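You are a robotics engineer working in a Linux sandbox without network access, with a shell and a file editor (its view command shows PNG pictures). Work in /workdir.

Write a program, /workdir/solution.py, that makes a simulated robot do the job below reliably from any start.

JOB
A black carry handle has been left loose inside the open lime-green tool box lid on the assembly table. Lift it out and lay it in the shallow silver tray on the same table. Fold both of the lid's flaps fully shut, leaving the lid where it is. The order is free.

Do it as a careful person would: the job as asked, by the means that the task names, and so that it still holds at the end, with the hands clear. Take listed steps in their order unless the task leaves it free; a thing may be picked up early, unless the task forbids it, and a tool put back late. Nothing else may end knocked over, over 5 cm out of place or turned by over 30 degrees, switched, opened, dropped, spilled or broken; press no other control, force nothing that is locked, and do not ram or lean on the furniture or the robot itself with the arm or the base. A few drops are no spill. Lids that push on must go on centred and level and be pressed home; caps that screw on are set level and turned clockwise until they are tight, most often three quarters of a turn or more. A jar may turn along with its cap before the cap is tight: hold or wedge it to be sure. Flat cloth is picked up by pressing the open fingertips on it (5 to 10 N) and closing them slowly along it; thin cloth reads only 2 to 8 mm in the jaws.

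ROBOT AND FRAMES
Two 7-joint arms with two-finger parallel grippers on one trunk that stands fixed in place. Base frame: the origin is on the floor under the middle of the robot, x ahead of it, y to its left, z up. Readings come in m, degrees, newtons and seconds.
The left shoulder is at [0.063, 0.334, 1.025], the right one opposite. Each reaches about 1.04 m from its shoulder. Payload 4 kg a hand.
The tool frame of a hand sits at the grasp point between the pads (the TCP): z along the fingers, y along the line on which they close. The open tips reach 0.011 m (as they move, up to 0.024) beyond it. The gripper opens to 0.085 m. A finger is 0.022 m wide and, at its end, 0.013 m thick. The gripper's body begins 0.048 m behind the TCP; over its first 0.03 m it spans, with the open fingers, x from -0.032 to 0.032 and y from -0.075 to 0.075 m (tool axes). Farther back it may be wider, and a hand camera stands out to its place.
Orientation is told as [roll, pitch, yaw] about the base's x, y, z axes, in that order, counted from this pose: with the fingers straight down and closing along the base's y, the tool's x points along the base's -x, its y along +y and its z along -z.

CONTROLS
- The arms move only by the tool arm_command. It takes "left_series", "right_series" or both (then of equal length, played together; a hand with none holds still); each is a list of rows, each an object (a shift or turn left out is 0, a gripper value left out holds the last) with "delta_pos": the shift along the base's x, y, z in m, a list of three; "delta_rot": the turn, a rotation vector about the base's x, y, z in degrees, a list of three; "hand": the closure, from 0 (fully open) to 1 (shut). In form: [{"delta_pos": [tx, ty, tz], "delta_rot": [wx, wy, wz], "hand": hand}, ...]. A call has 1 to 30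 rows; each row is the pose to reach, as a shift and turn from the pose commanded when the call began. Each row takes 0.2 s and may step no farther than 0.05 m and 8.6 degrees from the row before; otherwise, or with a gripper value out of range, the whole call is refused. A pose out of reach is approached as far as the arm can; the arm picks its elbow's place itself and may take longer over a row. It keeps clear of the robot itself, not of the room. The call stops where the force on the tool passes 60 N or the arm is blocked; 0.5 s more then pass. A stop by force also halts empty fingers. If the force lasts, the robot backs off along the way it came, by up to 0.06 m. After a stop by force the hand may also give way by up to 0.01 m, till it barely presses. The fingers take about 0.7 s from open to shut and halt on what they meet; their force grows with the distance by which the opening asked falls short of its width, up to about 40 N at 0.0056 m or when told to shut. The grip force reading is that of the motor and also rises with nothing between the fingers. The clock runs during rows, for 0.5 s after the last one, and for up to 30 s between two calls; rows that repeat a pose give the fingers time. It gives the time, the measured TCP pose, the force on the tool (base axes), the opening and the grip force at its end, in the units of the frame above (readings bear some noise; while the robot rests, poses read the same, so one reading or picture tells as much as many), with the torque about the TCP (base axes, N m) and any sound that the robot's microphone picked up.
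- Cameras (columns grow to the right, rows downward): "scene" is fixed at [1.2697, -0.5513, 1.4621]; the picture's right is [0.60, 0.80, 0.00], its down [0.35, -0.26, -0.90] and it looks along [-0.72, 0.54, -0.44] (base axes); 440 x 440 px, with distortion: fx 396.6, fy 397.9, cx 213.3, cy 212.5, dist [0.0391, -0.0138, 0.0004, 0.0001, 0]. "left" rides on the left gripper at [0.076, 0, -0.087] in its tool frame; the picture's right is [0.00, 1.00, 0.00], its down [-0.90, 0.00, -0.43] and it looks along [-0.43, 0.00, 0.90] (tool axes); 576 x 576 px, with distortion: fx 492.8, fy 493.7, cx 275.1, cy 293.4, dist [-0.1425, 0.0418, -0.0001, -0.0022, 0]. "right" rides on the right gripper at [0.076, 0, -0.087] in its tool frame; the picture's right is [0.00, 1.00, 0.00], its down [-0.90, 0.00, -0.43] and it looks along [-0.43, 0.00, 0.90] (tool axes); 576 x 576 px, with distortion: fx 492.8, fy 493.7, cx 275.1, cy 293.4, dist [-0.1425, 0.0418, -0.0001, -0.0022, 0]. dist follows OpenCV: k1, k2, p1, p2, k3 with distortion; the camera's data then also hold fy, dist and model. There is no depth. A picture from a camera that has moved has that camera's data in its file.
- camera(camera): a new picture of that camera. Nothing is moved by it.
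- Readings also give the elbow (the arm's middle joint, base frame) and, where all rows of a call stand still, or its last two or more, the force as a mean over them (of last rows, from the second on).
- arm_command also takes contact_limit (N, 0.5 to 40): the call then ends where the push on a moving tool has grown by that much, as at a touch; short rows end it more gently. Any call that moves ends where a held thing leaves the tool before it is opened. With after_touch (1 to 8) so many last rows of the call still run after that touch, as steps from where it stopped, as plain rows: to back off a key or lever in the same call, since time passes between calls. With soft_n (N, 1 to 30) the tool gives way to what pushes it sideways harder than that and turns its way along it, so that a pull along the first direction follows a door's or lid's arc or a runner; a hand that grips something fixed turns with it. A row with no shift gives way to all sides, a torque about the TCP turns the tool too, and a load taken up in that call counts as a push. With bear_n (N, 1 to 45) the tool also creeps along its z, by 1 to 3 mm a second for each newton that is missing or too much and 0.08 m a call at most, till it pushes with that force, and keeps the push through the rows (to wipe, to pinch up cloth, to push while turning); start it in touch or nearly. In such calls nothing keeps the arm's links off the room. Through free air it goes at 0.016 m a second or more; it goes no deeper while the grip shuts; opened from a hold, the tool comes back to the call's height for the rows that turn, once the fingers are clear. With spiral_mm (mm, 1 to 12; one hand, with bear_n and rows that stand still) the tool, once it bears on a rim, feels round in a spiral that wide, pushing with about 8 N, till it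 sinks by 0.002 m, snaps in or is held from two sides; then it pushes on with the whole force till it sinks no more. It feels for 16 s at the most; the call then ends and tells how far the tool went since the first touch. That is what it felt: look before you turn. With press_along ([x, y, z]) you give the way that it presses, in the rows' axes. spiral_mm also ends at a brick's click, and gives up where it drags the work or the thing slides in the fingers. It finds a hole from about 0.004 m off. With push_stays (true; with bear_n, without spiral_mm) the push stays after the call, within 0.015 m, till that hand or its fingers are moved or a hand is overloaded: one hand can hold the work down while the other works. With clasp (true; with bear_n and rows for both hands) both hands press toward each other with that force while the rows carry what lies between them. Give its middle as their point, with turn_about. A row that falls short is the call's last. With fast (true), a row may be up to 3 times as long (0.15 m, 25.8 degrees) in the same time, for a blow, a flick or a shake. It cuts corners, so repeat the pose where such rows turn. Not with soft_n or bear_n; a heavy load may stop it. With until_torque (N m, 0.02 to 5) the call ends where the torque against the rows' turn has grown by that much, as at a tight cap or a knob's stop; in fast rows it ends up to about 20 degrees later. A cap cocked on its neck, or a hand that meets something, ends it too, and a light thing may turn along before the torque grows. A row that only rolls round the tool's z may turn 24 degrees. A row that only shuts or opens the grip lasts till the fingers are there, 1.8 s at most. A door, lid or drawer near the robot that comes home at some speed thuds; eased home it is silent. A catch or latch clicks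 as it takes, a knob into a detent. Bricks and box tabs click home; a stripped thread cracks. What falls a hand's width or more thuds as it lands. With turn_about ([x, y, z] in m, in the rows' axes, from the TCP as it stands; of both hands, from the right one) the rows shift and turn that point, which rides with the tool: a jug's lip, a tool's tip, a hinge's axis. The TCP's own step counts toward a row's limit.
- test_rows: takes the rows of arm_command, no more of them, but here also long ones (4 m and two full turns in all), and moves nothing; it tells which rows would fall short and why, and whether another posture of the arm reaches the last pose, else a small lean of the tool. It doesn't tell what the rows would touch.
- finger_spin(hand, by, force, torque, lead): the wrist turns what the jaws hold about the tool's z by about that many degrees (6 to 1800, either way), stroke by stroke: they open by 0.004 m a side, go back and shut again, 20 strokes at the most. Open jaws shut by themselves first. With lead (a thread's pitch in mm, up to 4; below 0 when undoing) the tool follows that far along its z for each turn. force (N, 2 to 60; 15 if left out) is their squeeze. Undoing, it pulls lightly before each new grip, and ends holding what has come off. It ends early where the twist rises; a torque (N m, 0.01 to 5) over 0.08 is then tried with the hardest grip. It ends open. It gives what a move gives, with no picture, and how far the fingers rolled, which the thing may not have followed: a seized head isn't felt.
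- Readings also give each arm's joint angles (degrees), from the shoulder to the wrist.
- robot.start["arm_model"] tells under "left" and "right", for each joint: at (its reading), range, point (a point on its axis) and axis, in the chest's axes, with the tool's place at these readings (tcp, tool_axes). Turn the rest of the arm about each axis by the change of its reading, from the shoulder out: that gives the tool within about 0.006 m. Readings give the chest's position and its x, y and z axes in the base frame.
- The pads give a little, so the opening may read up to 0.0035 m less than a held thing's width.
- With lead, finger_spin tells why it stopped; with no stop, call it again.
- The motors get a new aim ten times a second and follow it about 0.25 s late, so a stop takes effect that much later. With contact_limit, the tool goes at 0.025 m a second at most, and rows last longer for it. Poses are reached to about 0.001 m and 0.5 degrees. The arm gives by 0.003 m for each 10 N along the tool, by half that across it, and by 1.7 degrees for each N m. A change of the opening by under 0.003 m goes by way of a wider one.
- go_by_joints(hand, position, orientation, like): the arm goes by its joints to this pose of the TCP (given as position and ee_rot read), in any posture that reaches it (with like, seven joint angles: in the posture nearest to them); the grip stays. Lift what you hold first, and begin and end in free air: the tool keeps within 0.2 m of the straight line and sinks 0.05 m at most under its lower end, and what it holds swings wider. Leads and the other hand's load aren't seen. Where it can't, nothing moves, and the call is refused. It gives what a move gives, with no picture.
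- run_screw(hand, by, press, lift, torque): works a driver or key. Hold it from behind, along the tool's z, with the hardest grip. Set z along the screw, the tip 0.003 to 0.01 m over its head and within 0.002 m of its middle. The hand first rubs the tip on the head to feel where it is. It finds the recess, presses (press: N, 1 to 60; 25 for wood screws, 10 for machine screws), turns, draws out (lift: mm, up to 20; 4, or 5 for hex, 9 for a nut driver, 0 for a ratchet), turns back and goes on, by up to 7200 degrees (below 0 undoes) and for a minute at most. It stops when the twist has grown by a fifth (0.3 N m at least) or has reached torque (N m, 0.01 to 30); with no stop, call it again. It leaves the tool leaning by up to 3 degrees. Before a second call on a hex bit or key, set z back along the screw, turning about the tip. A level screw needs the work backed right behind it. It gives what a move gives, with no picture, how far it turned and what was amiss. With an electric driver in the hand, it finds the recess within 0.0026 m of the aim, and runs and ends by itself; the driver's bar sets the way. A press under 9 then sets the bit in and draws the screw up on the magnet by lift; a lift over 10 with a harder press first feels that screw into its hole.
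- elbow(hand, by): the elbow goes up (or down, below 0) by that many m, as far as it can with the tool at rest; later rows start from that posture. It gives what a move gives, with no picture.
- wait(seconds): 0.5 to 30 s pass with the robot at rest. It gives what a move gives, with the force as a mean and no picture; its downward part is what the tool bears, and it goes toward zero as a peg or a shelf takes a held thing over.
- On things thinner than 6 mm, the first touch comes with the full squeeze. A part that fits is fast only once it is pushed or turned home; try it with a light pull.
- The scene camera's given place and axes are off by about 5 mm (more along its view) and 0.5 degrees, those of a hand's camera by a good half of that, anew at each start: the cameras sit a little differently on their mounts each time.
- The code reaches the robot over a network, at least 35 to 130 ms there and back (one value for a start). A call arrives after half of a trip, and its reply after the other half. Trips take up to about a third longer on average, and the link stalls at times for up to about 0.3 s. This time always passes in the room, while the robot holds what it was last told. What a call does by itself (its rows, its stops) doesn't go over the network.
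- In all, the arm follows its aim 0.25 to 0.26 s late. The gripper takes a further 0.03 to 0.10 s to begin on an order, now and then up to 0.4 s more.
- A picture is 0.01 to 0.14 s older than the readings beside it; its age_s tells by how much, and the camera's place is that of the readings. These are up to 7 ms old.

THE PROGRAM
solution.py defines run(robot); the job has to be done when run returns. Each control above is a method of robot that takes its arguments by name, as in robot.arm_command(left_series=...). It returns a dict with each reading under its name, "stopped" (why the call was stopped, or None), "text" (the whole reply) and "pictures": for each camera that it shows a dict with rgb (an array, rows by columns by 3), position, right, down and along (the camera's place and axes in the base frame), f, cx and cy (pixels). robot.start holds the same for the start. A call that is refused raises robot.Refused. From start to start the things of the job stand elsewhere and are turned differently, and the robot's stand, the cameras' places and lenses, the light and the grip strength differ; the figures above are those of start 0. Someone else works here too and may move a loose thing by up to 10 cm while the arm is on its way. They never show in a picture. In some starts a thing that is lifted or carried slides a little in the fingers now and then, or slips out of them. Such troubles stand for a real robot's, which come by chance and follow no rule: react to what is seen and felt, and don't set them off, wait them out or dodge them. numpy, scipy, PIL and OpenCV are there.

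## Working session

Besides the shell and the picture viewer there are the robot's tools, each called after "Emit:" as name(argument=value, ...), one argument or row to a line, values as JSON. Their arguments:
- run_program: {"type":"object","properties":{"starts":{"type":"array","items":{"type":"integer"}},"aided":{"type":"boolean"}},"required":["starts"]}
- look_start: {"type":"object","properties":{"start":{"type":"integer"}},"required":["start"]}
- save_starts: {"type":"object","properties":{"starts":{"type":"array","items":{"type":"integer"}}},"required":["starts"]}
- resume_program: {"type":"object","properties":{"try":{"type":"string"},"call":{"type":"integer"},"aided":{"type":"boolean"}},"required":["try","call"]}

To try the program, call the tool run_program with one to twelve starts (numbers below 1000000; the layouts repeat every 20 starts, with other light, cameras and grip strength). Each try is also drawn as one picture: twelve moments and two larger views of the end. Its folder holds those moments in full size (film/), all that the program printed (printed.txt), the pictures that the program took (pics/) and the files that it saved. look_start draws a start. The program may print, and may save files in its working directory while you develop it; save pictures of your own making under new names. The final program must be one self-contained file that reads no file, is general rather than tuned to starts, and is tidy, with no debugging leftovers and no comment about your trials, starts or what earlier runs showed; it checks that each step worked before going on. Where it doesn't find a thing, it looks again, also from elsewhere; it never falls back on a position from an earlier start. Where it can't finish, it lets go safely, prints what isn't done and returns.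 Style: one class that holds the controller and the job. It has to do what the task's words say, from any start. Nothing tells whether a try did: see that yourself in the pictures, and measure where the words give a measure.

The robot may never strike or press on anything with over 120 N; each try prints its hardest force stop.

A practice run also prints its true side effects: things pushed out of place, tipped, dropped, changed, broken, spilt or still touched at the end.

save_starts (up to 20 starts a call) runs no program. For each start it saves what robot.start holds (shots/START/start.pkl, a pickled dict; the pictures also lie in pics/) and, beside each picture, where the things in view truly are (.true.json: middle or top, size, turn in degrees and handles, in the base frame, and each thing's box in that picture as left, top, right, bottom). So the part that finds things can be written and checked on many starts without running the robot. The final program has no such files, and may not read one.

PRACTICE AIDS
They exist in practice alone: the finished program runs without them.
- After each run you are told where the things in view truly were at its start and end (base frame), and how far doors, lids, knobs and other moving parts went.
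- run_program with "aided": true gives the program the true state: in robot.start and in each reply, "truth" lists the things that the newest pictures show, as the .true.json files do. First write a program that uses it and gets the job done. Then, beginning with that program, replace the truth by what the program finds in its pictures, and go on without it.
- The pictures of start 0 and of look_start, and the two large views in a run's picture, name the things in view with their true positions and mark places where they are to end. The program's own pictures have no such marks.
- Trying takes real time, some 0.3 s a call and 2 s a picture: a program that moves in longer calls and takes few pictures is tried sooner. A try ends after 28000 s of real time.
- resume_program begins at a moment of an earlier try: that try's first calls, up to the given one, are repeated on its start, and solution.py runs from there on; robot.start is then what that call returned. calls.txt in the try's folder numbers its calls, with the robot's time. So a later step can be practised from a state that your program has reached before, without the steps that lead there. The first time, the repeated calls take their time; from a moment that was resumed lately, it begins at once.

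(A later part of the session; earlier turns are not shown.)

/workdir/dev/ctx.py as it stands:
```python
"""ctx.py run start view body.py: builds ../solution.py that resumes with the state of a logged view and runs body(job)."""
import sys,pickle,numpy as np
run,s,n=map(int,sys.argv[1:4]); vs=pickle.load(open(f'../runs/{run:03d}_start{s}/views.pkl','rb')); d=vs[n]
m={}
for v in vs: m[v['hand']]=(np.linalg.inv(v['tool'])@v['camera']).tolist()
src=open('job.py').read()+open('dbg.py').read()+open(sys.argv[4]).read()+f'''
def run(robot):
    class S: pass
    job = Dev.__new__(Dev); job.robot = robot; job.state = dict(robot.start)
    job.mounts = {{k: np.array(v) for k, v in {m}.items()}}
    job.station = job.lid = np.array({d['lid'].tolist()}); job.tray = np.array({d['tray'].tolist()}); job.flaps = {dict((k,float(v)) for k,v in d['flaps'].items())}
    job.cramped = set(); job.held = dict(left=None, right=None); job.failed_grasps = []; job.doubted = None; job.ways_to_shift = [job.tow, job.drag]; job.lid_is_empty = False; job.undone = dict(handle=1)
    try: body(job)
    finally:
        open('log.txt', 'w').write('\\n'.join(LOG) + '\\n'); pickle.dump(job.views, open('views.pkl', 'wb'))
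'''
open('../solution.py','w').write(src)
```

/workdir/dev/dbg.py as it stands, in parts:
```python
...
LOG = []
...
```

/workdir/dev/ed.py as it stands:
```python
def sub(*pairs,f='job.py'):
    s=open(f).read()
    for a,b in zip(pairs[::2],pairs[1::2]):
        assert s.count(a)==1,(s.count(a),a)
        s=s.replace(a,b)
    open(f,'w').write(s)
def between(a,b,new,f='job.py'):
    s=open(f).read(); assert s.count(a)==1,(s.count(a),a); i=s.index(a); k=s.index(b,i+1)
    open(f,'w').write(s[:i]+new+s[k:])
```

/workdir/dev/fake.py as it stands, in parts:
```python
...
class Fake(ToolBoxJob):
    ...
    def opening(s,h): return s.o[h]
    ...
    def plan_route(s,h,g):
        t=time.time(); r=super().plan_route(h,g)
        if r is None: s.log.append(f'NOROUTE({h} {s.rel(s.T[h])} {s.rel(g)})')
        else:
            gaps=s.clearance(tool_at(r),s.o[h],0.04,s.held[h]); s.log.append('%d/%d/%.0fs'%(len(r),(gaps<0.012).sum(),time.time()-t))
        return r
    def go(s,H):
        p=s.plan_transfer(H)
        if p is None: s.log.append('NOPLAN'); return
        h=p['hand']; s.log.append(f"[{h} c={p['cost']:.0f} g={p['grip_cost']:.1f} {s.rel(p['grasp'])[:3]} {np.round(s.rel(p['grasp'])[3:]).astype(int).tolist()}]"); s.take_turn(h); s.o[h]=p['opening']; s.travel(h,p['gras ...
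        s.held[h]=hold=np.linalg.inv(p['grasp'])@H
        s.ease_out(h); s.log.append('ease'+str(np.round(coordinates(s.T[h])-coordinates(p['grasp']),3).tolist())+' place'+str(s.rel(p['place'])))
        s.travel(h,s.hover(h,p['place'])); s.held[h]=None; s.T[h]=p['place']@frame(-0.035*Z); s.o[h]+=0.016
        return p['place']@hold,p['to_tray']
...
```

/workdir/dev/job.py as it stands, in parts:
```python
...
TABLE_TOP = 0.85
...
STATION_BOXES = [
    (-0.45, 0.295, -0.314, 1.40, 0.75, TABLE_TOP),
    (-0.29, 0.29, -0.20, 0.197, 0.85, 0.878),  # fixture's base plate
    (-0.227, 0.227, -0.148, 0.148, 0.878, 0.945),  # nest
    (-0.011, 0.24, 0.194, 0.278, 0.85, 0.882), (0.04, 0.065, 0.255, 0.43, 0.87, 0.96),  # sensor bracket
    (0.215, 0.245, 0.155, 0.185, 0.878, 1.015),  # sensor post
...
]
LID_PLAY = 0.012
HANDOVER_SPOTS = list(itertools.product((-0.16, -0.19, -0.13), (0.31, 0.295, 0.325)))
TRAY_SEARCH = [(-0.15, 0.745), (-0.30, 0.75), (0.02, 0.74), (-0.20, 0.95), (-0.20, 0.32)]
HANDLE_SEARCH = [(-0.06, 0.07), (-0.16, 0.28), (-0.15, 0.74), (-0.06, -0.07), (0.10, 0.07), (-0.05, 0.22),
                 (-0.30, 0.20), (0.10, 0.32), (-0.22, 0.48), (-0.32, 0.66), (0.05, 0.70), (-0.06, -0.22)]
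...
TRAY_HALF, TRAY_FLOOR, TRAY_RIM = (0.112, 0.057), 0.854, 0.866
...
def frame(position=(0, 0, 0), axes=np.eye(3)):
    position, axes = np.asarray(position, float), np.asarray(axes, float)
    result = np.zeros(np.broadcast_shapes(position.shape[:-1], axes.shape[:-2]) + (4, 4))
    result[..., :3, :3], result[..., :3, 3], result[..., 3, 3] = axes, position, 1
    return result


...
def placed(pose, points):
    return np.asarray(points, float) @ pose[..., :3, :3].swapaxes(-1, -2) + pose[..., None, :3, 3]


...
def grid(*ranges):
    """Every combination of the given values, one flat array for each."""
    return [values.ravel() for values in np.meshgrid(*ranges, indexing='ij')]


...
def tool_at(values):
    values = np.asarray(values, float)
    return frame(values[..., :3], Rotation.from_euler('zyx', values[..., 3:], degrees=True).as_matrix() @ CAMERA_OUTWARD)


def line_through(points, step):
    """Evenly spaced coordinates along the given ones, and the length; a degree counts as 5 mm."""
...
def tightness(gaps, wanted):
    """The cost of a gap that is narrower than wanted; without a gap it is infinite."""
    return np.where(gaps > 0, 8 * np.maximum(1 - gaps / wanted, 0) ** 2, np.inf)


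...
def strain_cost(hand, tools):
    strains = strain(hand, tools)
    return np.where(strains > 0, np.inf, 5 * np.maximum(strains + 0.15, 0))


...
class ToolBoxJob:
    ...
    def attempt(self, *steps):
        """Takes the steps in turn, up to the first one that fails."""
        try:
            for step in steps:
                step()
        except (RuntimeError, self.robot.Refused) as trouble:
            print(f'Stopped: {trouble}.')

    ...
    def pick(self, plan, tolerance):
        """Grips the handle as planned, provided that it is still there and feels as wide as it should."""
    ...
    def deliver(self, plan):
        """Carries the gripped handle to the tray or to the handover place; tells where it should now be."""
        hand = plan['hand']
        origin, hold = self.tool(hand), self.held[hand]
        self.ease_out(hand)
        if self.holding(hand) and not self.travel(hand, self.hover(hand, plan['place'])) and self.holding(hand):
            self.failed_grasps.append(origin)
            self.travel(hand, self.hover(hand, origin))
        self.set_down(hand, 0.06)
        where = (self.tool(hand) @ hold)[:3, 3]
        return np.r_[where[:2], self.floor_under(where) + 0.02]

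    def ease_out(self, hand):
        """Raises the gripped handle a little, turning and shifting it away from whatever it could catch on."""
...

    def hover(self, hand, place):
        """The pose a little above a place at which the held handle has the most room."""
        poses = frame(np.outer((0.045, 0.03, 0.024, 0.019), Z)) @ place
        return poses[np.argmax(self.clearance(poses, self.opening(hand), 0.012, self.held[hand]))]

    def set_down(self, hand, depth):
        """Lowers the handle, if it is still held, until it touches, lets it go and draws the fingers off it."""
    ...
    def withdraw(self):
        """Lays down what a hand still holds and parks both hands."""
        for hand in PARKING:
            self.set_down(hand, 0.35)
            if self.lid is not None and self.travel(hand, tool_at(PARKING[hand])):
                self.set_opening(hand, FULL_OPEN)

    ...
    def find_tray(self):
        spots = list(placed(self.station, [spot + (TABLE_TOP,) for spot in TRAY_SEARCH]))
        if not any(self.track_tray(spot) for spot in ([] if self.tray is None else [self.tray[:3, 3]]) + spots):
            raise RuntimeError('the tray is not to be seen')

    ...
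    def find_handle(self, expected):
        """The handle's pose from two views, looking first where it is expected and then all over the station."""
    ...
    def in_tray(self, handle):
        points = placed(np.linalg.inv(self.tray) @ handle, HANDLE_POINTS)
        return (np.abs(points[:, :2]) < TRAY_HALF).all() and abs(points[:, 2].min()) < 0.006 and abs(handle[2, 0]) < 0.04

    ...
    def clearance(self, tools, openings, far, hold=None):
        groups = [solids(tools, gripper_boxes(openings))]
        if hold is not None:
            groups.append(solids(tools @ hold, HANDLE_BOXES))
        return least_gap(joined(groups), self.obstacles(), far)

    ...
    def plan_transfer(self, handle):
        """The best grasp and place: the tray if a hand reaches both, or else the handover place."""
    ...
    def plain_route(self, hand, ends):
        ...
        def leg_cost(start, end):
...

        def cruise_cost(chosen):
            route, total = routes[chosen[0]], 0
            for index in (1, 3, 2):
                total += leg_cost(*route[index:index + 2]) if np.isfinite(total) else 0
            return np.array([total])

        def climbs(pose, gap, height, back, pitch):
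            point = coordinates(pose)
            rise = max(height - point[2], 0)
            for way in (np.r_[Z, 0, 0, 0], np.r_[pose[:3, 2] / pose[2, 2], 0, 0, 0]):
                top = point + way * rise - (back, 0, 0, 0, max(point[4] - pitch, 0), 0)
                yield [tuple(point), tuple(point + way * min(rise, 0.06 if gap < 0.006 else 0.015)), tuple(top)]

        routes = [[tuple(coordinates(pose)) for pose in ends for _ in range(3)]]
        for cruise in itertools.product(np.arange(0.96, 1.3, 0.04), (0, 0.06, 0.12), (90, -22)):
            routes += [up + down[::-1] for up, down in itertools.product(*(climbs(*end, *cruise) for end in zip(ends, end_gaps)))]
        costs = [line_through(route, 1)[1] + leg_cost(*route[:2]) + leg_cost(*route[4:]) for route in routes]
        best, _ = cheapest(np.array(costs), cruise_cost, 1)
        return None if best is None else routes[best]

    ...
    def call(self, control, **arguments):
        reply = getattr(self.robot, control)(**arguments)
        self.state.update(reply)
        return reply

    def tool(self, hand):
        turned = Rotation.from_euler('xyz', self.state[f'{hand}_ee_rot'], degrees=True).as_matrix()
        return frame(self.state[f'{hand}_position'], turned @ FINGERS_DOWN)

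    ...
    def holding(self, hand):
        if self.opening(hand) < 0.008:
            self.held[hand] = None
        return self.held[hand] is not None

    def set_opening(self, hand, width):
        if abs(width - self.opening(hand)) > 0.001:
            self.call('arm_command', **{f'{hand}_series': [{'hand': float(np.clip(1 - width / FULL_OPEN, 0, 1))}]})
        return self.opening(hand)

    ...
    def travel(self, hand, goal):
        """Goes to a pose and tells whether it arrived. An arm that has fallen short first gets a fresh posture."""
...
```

```bash
cd /workdir/dev; cat > b7.py <<'E'
def body(j):
    HANDLE_SEARCH[0]=(-0.15,0.42); j.lid_is_empty=True; j.undone={'handle':1,1:1,-1:1}
    j.attempt(j.move_handle); j.withdraw()
E
python3 ctx.py 44 116 16 b7.py
```

```text
(no output)
```

Emit:
resume_program(
  try="044_start116",
  call=58,
  aided=true,
)

```text
start 116: the program ran to its end; ended at 232 s after 30 calls; force stops 0; side effects: none; picture: runs/048_start116/film.png
truly, at the start (base frame, m): carry handle middle [0.64, -0.255, 0.97], turned -90.0 degrees; left flap of lid number one middle [0.703, -0.205, 1.03], turned to 91.0 degrees (shut 0.0, open 98.0); right flap of lid number one middle [0.703, -0.453, 1.03], turned to 88.0 degrees (shut 0.0, open 98.0); left closing rod middle [0.548, -0.168, 0.981], turned to -0.0 degrees (shut 0.0, open 80.0); right closing rod middle [0.548, -0.493, 0.981], turned to -0.0 degrees (shut 0.0, open 80.0); right press ram middle [0.678, 0.164, 0.948], slid to 0.0 (shut 0.0, open 0.05); tool box lid number one middle [0.702, -0.329, 0.967], turned -90.0 degrees
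truly, at the end (base frame, m): carry handle middle [0.671, 0.56, 0.868], turned 83.0 degrees; weighing tray top [0.67, 0.557, 0.854], turned 172.0 degrees; left flap of lid number one middle [0.703, -0.205, 1.03], turned to 91.0 degrees (shut 0.0, open 98.0); right flap of lid number one middle [0.703, -0.453, 1.03], turned to 88.0 degrees (shut 0.0, open 98.0); left closing rod middle [0.548, -0.168, 0.981], turned to -0.0 degrees (shut 0.0, open 80.0); right closing rod middle [0.548, -0.493, 0.981], turned to -0.0 degrees (shut 0.0, open 80.0); tool box lid number one middle [0.702, -0.329, 0.967], turned -90.0 degrees
truly, parts that move: left flap of lid number one turns from 0 (shut) to 98 (open) degrees: 91 at the start, 91 to 91 on the way, 91 at the end; right flap of lid number one turns from 0 (shut) to 98 (open) degrees: 88 at the start, 88 to 88 on the way, 88 at the end; left closing rod turns from 0 (shut) to 80 (open) degrees: -0 at the start, -0 to -0 on the way, -0 at the end; right closing rod turns from 0 (shut) to 80 (open) degrees: -0 at the start, -0 to -0 on the way, -0 at the end; right press ram slides from 0 (shut) to 50 (open) mm: 0 at the start, 0 to 0 on the way, 0 at the end; left press ram slides from 0 (shut) to 50 (open) mm: 0 at the start, 0 to 0 on the way, 0 at the end
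```

```bash
cd /workdir; ./lg 048 116
```

```text
#4 v2 find_handle -> P[-0.1481,0.35,0.8636,-89.7,0.0,132.9] q=0.82 TRUE [-0.1484,0.3501,0.864] yaw 43.0 tilt 94
#4 v2 plan_transfer -> {hand=left grasp=T[-0.161,0.333,0.89,-45,-6,17] o=0.045 w=0.021 grip_cost=7.948 place=T[-0.03,0.862,0.893,-6,5,27] to_tray=True cost=15.591} 
way_out 4
   #18 t=207.8 left stop=F T[-0.029,0.862,0.896,-6,5,27] F=[0.4,0.0,-0.1]
#20 v4 deliver -> [0.674,0.541,0.874] 
#23 v5 find_tray P[-0.0301,0.8869,0.854,0.0,0.0,172.8] TRUE [-0.0308,0.8867,0.858] yaw 172.0 tilt 0
#27 v7 find_handle -> P[-0.0296,0.8891,0.8674,-89.9,0,172.9] q=0.77 TRUE [-0.0297,0.8897,0.868] yaw 83.0 tilt 94
```

```bash
cd /workdir/dev; grep "find_handle" ../runs/044_start118/log.txt | cut -c1-120; cat > b10.py <<'E'
OFFSET=(0,0,0.16)
def body(j):
    j.lid_is_empty=True; j.undone={'handle':1,1:1,-1:1}
    H=j.find_handle(placed(j.lid,[(-0.16,0.31,0.87)])[0]); p=j.plan_transfer(H); h=p['hand']
    assert j.pick(p,0.007); j.ease_out(h); j.travel(h,frame(OFFSET)@p['place'])
    j.set_opening(h,0.06); j.held[h]=None; j.call('wait',seconds=1.5)
    j.find_tray(); H=j.find_handle(j.tray[:3,3]+0.02*Z); LOG.append(f'in tray {j.in_tray(H)}')
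    p=j.plan_transfer(H); assert j.pick(p,0.007); j.ease_out(h); j.travel(h,frame(0.16*Z)@j.tool(h)); j.call('wait',seconds=1.5)
    j.travel(h,j.hover(h,p['place'])); j.set_down(h,0.06); j.withdraw()
E
python3 ctx.py 44 118 11 b10.py
```

```text
#21 v7 find_handle -> P[-0.0621, 0.075, 0.9703, -0.1, 0.0, -179.9] q=0.70 TRUE [-0.0616, 0.0753, 0.97] yaw -90.0 tilt 0 
#42 v12 find_handle -> P[-0.1588, 0.3103, 0.871, 0.0, 0.1, 0.6] q=0.79 TRUE [-0.1588, 0.3102, 0.871] yaw -89.0 tilt 0 [8
#64 v17 find_handle -> P[0.0198, 0.641, 0.8751, 0.0, 0.0, 21.1] q=0.75 TRUE [0.02, 0.6413, 0.875] yaw -69.0 tilt 0 [8s]
```

Emit:
resume_program(
  try="044_start118",
  call=41,
  aided=true,
)

```text
start 118: the program ran to its end; ended at 226 s after 52 calls; force stops 0; side effects: handle was dropped, not set down; picture: runs/049_start118/film.png
truly, at the start (base frame, m): carry handle middle [0.69, -0.205, 0.97], turned -90.0 degrees; weighing tray top [0.771, 0.363, 0.854], turned 20.0 degrees; left flap of lid number one middle [0.753, -0.155, 1.03], turned to 91.0 degrees (shut 0.0, open 98.0); right flap of lid number one middle [0.753, -0.403, 1.03], turned to 88.0 degrees (shut 0.0, open 98.0); left closing rod middle [0.598, -0.118, 0.981], turned to -0.0 degrees (shut 0.0, open 80.0); right closing rod middle [0.598, -0.443, 0.981], turned to -0.0 degrees (shut 0.0, open 80.0)
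truly, at the end (base frame, m): carry handle middle [0.771, 0.36, 0.875], turned -69.0 degrees; weighing tray top [0.771, 0.363, 0.854], turned 20.0 degrees; left flap of lid number one middle [0.753, -0.155, 1.03], turned to 91.0 degrees (shut 0.0, open 98.0); right flap of lid number one middle [0.753, -0.403, 1.03], turned to 88.0 degrees (shut 0.0, open 98.0); right closing rod middle [0.598, -0.443, 0.981], turned to -0.0 degrees (shut 0.0, open 80.0); left closing rod middle [0.598, -0.118, 0.981], turned to -0.0 degrees (shut 0.0, open 80.0); tool box lid number one middle [0.752, -0.279, 0.967], turned -90.0 degrees
truly, parts that move: left flap of lid number one turns from 0 (shut) to 98 (open) degrees: 91 at the start, 91 to 91 on the way, 91 at the end; right flap of lid number one turns from 0 (shut) to 98 (open) degrees: 88 at the start, 88 to 88 on the way, 88 at the end; left closing rod turns from 0 (shut) to 80 (open) degrees: -0 at the start, -0 to -0 on the way, -0 at the end; right closing rod turns from 0 (shut) to 80 (open) degrees: -0 at the start, -0 to -0 on the way, -0 at the end; left press ram slides from 0 (shut) to 50 (open) mm: 0 at the start, 0 to 0 on the way, 0 at the end; right press ram slides from 0 (shut) to 50 (open) mm: 0 at the start, 0 to 0 on the way, 0 at the end
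```

```bash
cd /workdir; ./lg 049 118
```

```text
#4 v2 find_handle -> P[-0.1581,0.31,0.871,0.0,0,0.4] q=0.78 TRUE [-0.1578,0.3102,0.871] yaw -90.0 tilt 0
#4 v2 plan_transfer -> {hand=left grasp=T[-0.158,0.31,0.883,0,-8,4] o=0.051 w=0.027 grip_cost=0.602 place=T[0.019,0.644,0.888,21,-8,2] to_tray=True cost=1.936} 
   #14 t=138.5 left stop=None ['left hand out of reach,approached as far as the arm can: row 24 (row 24: joint 4 at its end (1 is at the shoulder); short by 0.014 m and 1.0 degrees)'] T[0.00
#16 v4 take_posture 
   #17 t=147.8 left stop=None ['left hand out of reach,approached as far as the arm can: row 14 (row 14: joint 4 at its end (1 is at the shoulder); short by 0.013 m and 1.0 degrees)'] T[0.00
#17 v4 travel(left,T[0.019,0.644,1.048,21,-8,2]) -> False 
   #18 t=149.0 left stop=None ['heard: thud'] T[0.009,0.646,1.055,20,-9,2] F=[1.0,0.7,0.2]
#21 v4 take_posture 
#24 v5 find_tray P[0.0187,0.6426,0.854,0.0,0.0,21.0] TRUE [0.019,0.6433,0.858] yaw 20.0 tilt 0
#28 v7 find_handle -> P[0.0105,0.6487,0.8751,0.0,0.1,31.8] q=0.75 TRUE [0.011,0.6493,0.875] yaw -58.0 tilt 0
in tray True
#28 v7 plan_transfer -> {hand=left grasp=T[0.011,0.649,0.888,32,-9,1] o=0.051 w=0.027 grip_cost=0.882 place=T[0.019,0.643,0.887,21,-9,-1] to_tray=True cost=1.089} 
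   #38 t=192.2 left stop=None ['left hand out of reach,approached as far as the arm can: row 7 (row 7: joint 4 at its end (1 is at the shoulder); short by 0.011 m and 0.0 degrees)'] T[0.013,
#40 v9 take_posture 
   #41 t=200.9 left stop=None ['left hand out of reach,approached as far as the arm can: row 13 (row 13: joint 4 at its end (1 is at the shoulder); short by 0.009 m and 1.0 degrees)'] T[0.00
#41 v9 travel(left,T[0.014,0.648,1.059,32,-9,0]) -> False 
#44 v9 take_posture 
   #46 t=215.9 left stop=F T[0.018,0.642,0.888,21,-9,-1] F=[-0.8,0.8,0.4]
```

```bash
cd /workdir/dev; sed -i 's/^OFFSET=.*/OFFSET=(-0.25,0.08,0.14)/; s/j.find_handle(j.tray\[:3,3\]+0.02\*Z)/j.find_handle(j.tray[:3,3]+(-0.25,0.08,0.02))/; s/j.travel(h,frame(0.16\*Z)@j.tool(h)); j.call(.wait.,seconds=1.5)$/pass/' b10.py; cat b10.py; python3 ctx.py 44 118 11 b10.py
```

```text
OFFSET=(-0.25,0.08,0.14)
def body(j):
    j.lid_is_empty=True; j.undone={'handle':1,1:1,-1:1}
    H=j.find_handle(placed(j.lid,[(-0.16,0.31,0.87)])[0]); p=j.plan_transfer(H); h=p['hand']
    assert j.pick(p,0.007); j.ease_out(h); j.travel(h,frame(OFFSET)@p['place'])
    j.set_opening(h,0.06); j.held[h]=None; j.call('wait',seconds=1.5)
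    j.find_tray(); H=j.find_handle(j.tray[:3,3]+(-0.25,0.08,0.02)); LOG.append(f'in tray {j.in_tray(H)}')
    p=j.plan_transfer(H); assert j.pick(p,0.007); j.ease_out(h); pass
    j.travel(h,j.hover(h,p['place'])); j.set_down(h,0.06); j.withdraw()
```

Emit:
resume_program(
  try="044_start118",
  call=41,
  aided=true,
)

```text
start 118: the program ran to its end; ended at 188 s after 39 calls; force stops 0; side effects: none; picture: runs/050_start118/film.png
truly, at the start (base frame, m): carry handle middle [0.69, -0.205, 0.97], turned -90.0 degrees; weighing tray top [0.771, 0.363, 0.854], turned 20.0 degrees; left flap of lid number one middle [0.753, -0.155, 1.03], turned to 91.0 degrees (shut 0.0, open 98.0); right flap of lid number one middle [0.753, -0.403, 1.03], turned to 88.0 degrees (shut 0.0, open 98.0); left closing rod middle [0.598, -0.118, 0.981], turned to -0.0 degrees (shut 0.0, open 80.0); right closing rod middle [0.598, -0.443, 0.981], turned to -0.0 degrees (shut 0.0, open 80.0)
truly, at the end (base frame, m): carry handle middle [0.773, 0.362, 0.875], turned -69.0 degrees; weighing tray top [0.771, 0.363, 0.854], turned 20.0 degrees; left flap of lid number one middle [0.753, -0.155, 1.03], turned to 91.0 degrees (shut 0.0, open 98.0); right flap of lid number one middle [0.753, -0.403, 1.03], turned to 88.0 degrees (shut 0.0, open 98.0); right closing rod middle [0.598, -0.443, 0.981], turned to -0.0 degrees (shut 0.0, open 80.0); left closing rod middle [0.598, -0.118, 0.981], turned to -0.0 degrees (shut 0.0, open 80.0); tool box lid number one middle [0.752, -0.279, 0.967], turned -90.0 degrees
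truly, parts that move: left flap of lid number one turns from 0 (shut) to 98 (open) degrees: 91 at the start, 91 to 91 on the way, 91 at the end; right flap of lid number one turns from 0 (shut) to 98 (open) degrees: 88 at the start, 88 to 88 on the way, 88 at the end; left closing rod turns from 0 (shut) to 80 (open) degrees: -0 at the start, -0 to -0 on the way, -0 at the end; right closing rod turns from 0 (shut) to 80 (open) degrees: -0 at the start, -0 to -0 on the way, -0 at the end; right press ram slides from 0 (shut) to 50 (open) mm: 0 at the start, 0 to 0 on the way, 0 at the end; left press ram slides from 0 (shut) to 50 (open) mm: 0 at the start, 0 to 0 on the way, 0 at the end
```

```bash
cd /workdir; ./lg 050 118
```

```text
#4 v2 find_handle -> P[-0.1583,0.3101,0.871,0.0,0,0.4] q=0.69 TRUE [-0.1578,0.3102,0.871] yaw -90.0 tilt 0
#4 v2 plan_transfer -> {hand=left grasp=T[-0.158,0.31,0.883,0,-8,4] o=0.051 w=0.027 grip_cost=0.599 place=T[0.019,0.644,0.888,21,-8,2] to_tray=True cost=1.917} 
   #15 t=137.2 left stop=None ['heard: thud'] T[-0.23,0.725,1.029,21,-8,2] F=[-0.6,-0.7,0.0]
#19 v5 find_tray P[0.0194,0.6432,0.854,0.0,0.0,21.0] TRUE [0.019,0.6433,0.858] yaw 20.0 tilt 0
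#23 v7 find_handle -> P[-0.2559,0.7813,0.8713,0.0,0,2.1] q=0.81 TRUE [-0.2551,0.7811,0.871] yaw -88.0 tilt 0
in tray False
#23 v7 plan_transfer -> {hand=left grasp=T[-0.256,0.781,0.885,2,-8,0] o=0.050 w=0.026 grip_cost=0.285 place=T[0.019,0.644,0.889,21,-9,-2] to_tray=True cost=0.676} 
   #33 t=177.7 left stop=F T[0.019,0.645,0.889,21,-9,-2] F=[-0.4,1.1,0.2]
```

```bash
cd /workdir/dev; cat > b10.py <<'E'
def body(j):
    j.lid_is_empty=True; j.undone={'handle':1,1:1,-1:1}
    H=j.find_handle(placed(j.lid,[(-0.16,0.31,0.87)])[0]); p=j.plan_transfer(H); h=p['hand']
    assert j.pick(p,0.007); j.ease_out(h); j.travel(h,frame((0,0,0.05))@p['place'])
    j.set_opening(h,0.06); j.held[h]=None; j.call('wait',seconds=1.5); j.withdraw()
E
python3 ctx.py 44 118 11 b10.py
```

```text
(no output)
```

Emit:
resume_program(
  try="044_start118",
  call=41,
  aided=true,
)

```text
start 118: the program ran to its end; ended at 152 s after 21 calls; force stops 0; side effects: none; picture: runs/051_start118/film.png
truly, at the start (base frame, m): carry handle middle [0.69, -0.205, 0.97], turned -90.0 degrees; weighing tray top [0.771, 0.363, 0.854], turned 20.0 degrees; left flap of lid number one middle [0.753, -0.155, 1.03], turned to 91.0 degrees (shut 0.0, open 98.0); right flap of lid number one middle [0.753, -0.403, 1.03], turned to 88.0 degrees (shut 0.0, open 98.0); left closing rod middle [0.598, -0.118, 0.981], turned to -0.0 degrees (shut 0.0, open 80.0); right closing rod middle [0.598, -0.443, 0.981], turned to -0.0 degrees (shut 0.0, open 80.0)
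truly, at the end (base frame, m): carry handle middle [0.782, 0.333, 0.868], turned 109.0 degrees; weighing tray top [0.772, 0.362, 0.854], turned 21.0 degrees; left flap of lid number one middle [0.753, -0.155, 1.03], turned to 91.0 degrees (shut 0.0, open 98.0); right flap of lid number one middle [0.753, -0.403, 1.03], turned to 88.0 degrees (shut 0.0, open 98.0); right closing rod middle [0.598, -0.443, 0.981], turned to -0.0 degrees (shut 0.0, open 80.0); left closing rod middle [0.598, -0.118, 0.981], turned to -0.0 degrees (shut 0.0, open 80.0); tool box lid number one middle [0.752, -0.279, 0.967], turned -90.0 degrees
truly, parts that move: left flap of lid number one turns from 0 (shut) to 98 (open) degrees: 91 at the start, 91 to 91 on the way, 91 at the end; right flap of lid number one turns from 0 (shut) to 98 (open) degrees: 88 at the start, 88 to 88 on the way, 88 at the end; left closing rod turns from 0 (shut) to 80 (open) degrees: -0 at the start, -0 to -0 on the way, -0 at the end; right closing rod turns from 0 (shut) to 80 (open) degrees: -0 at the start, -0 to -0 on the way, -0 at the end; right press ram slides from 0 (shut) to 50 (open) mm: 0 at the start, 0 to 0 on the way, 0 at the end; left press ram slides from 0 (shut) to 50 (open) mm: 0 at the start, 0 to 0 on the way, 0 at the end
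```

```bash
cd /workdir/dev; cat > e51.py <<'E'
from ed import *
sub("""        origin, hold = self.tool(hand), self.held[hand]
        self.ease_out(hand)
        if self.holding(hand) and not self.travel(hand, self.hover(hand, plan['place'])) and self.holding(hand):
""", """        origin, hold, above = self.tool(hand), self.held[hand], self.hover(hand, plan['place'])
        self.ease_out(hand)
        if self.holding(hand) and plan['to_tray']:
            self.come_down_in_the_open(hand, above)
        if self.holding(hand) and not self.travel(hand, above) and self.holding(hand):
""",
"""    def hover(self, hand, place):""", '''    def come_down_in_the_open(self, hand, goal):
        """Crosses to the tray's side of the near press, so that the handle is high only where a fall would do no harm."""
        hold = self.held[hand]
        origin, target = ((np.linalg.inv(self.station) @ pose @ hold)[:3, 3] for pose in (self.tool(hand), goal))
        if origin[1] > PRESS_LINES[0] and origin[2] < 0.95:
            return
        spots = np.transpose(grid(np.arange(-0.3, 0.11, 0.025), np.arange(0.66, 0.83, 0.02), TRAY_FLOOR + 0.06))
        stops = frame((spots - target) @ self.station[:3, :3].T) @ goal
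        high = origin + np.linspace(0, 1.6, 33).clip(0, 1)[:, None, None] * (spots - origin)
        hazards = [(np.linalg.norm((high - target)[..., :2], axis=-1), 1), (high[..., 0] - STATION_BOXES[0][0], 2)]
        hazards += [(high[..., 1] - line, 0.4) for line in PRESS_LINES]
        costs = sum(weight * np.exp(-(distance / 0.11) ** 2).sum(axis=0) for distance, weight in hazards)
        costs += 8 * np.linalg.norm(spots - target, axis=1) + tightness(self.clearance(stops, self.opening(hand), 0.03, hold), 0.03)
        costs += strain_cost(hand, stops) + strain_cost(hand, frame(0.1 * Z) @ stops)
        if np.isfinite(costs.min()):
            self.travel(hand, stops[np.argmin(costs)])

    def hover(self, hand, place):''',
"LID_PLAY = 0.012\n", "LID_PLAY = 0.012\nPRESS_LINES = (0.49, 0.97)\n",
"""        for cruise in itertools.product(np.arange(0.96, 1.3, 0.04), (0, 0.06, 0.12), (90, -22)):
""", """        for cruise in itertools.product(np.arange(0.92, 1.3, 0.04 if hold is None else 0.02), (0, 0.06, 0.12), (90, -22)):
""",
"""        costs = [line_through(route, 1)[1] + leg_cost(*route[:2]) + leg_cost(*route[4:]) for route in routes]
""", """        costs = [length_cost(route) + leg_cost(*route[:2]) + leg_cost(*route[4:]) for route in routes]
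""",
"""        def cruise_cost(chosen):""", '''        def length_cost(route):
            """With a load, a stretch counts the more the higher it is."""
            points, length = line_through(route, 0.04)
            return length if hold is None else length * (0.5 + 5 * (points[:, 2] - TABLE_TOP).mean())

        def cruise_cost(chosen):''')
sub("""        s.travel(h,s.hover(h,p['place']));""", """        if p['to_tray']: s.come_down_in_the_open(h,s.hover(h,p['place']))
        s.travel(h,s.hover(h,p['place']));""",
"""s.log.append('%d/%d/%.0fs'%(len(r),(gaps<0.012).sum(),time.time()-t))""",
"""s.log.append('%d/%d/%.0fs'%(len(r),(gaps<0.012).sum(),time.time()-t))
            if s.held[h] is not None:
                P=(np.linalg.inv(s.lid)@tool_at(r)@s.held[h])[:,:3,3]; d=np.diff(r,axis=0); k=[0]+[i+1 for i in range(1,len(d)-1) if np.abs(d[i]-d[i-1])[:3].max()>0.001 and np.abs(d[i+1]-d[i])[:3].max()<=0.001]+[len(r)-1]
                s.log.append('\\n    ROUTE '+' '.join('(%.2f %.2f %.2f)'%tuple(P[i]) for i in k)+' gap %.3f\\n'%gaps[P[:,2]>1.04].min(initial=1))""", f='fake.py')
E
python3 e51.py; (python3 fake.py 0 2 4 9 12 > /tmp/a.txt &  python3 fake.py 16 17 18 19 8 > /tmp/b.txt; wait); cat /tmp/a.txt /tmp/b.txt | grep "ROUTE\|NO"
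```

```text
    ROUTE (-0.06 0.07 0.98) (-0.07 0.06 1.01) (-0.13 0.04 1.14) (-0.22 0.25 1.13) (-0.16 0.31 0.92) gap 0.030
    ROUTE (-0.16 0.31 0.88) (-0.17 0.31 0.91) (-0.29 0.33 1.10) (-0.37 0.66 1.09) (-0.22 0.72 0.91) gap 0.027
    ROUTE (-0.22 0.72 0.91) (-0.08 0.85 0.92) gap 1.000
    ROUTE (-0.06 0.07 0.98) (-0.07 0.06 1.01) (-0.13 0.04 1.14) (-0.22 0.25 1.13) (-0.16 0.31 0.92) gap 0.030
    ROUTE (-0.16 0.31 0.88) (-0.15 0.32 1.17) (-0.07 0.76 1.15) (-0.07 0.76 0.91) gap 0.025
    ROUTE (-0.07 0.76 0.91) (-0.09 0.75 0.93) (-0.29 0.63 0.92) gap 1.000
    ROUTE (-0.06 0.07 0.98) (-0.07 0.06 1.01) (-0.14 0.05 1.12) (-0.24 0.27 1.11) (-0.16 0.31 0.92) gap 0.023
    ROUTE (-0.16 0.31 0.88) (-0.16 0.32 1.15) (-0.24 0.80 1.13) (-0.25 0.80 0.91) gap 0.027
    ROUTE (-0.25 0.80 0.91) (-0.16 0.64 0.92) gap 1.000
    ROUTE (-0.06 0.07 0.98) (-0.07 0.06 1.01) (-0.14 0.05 1.12) (-0.24 0.27 1.11) (-0.16 0.31 0.92) gap 0.023
    ROUTE (-0.16 0.31 0.88) (-0.15 0.32 1.19) (-0.08 0.72 1.17) (-0.07 0.72 0.91) gap 0.037
    ROUTE (-0.07 0.72 0.91) (-0.23 0.84 0.92) gap 1.000
    ROUTE (-0.06 0.07 0.98) (-0.07 0.06 1.01) (-0.13 0.04 1.14) (-0.22 0.25 1.13) (-0.16 0.31 0.92) gap 0.030
    ROUTE (-0.16 0.31 0.88) (-0.15 0.32 1.17) (-0.07 0.78 1.15) (-0.07 0.78 0.91) gap 0.030
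    ROUTE (-0.07 0.78 0.91) (-0.09 0.78 0.93) (-0.32 0.76 0.92) gap 1.000
    ROUTE (-0.06 0.07 0.98) (-0.07 0.06 1.01) (-0.13 0.04 1.14) (-0.22 0.25 1.13) (-0.16 0.31 0.92) gap 0.030
    ROUTE (-0.16 0.31 0.88) (-0.16 0.31 0.91) (-0.22 0.32 1.14) (-0.27 0.63 1.13) (-0.20 0.75 0.92) (-0.20 0.76 0.91) gap 0.035
    ROUTE (-0.20 0.76 0.91) (-0.03 0.87 0.91) gap 1.000
    ROUTE (-0.06 0.07 0.98) (-0.07 0.06 1.01) (-0.13 0.04 1.14) (-0.22 0.25 1.13) (-0.16 0.31 0.92) gap 0.030
    ROUTE (-0.16 0.31 0.88) (-0.17 0.31 0.91) (-0.25 0.31 1.09) (-0.25 0.77 1.07) (-0.17 0.78 0.91) gap 0.021
    ROUTE (-0.17 0.78 0.91) (-0.16 0.77 0.93) (0.04 0.70 0.92) gap 1.000
    ROUTE (-0.06 0.07 0.98) (-0.07 0.07 1.01) (-0.13 0.08 1.14) (-0.22 0.23 1.12) (-0.16 0.31 0.92) gap 0.022
    ROUTE (-0.16 0.31 0.88) (-0.17 0.31 0.91) (-0.25 0.31 1.09) (-0.26 0.77 1.07) (-0.17 0.76 0.91) gap 0.022
    ROUTE (-0.17 0.76 0.91) (0.02 0.64 0.92) gap 1.000
    ROUTE (-0.06 0.07 0.98) (-0.07 0.04 1.14) (-0.16 0.25 1.13) (-0.16 0.31 0.92) gap 0.029
    ROUTE (-0.16 0.31 0.88) (-0.16 0.33 1.16) (-0.22 0.76 1.15) (-0.22 0.76 0.91) gap 0.035
    ROUTE (-0.22 0.76 0.91) (-0.06 0.62 0.92) gap 1.000
    ROUTE (-0.06 0.07 0.98) (-0.07 0.06 1.01) (-0.14 0.05 1.12) (-0.24 0.27 1.11) (-0.16 0.31 0.92) gap 0.023
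    ROUTE (-0.16 0.31 0.88) (-0.15 0.34 1.17) (-0.07 0.78 1.15) (-0.07 0.78 0.91) gap 0.024
    ROUTE (-0.07 0.78 0.91) (-0.09 0.77 0.93) (-0.19 0.68 0.92) gap 1.000
```

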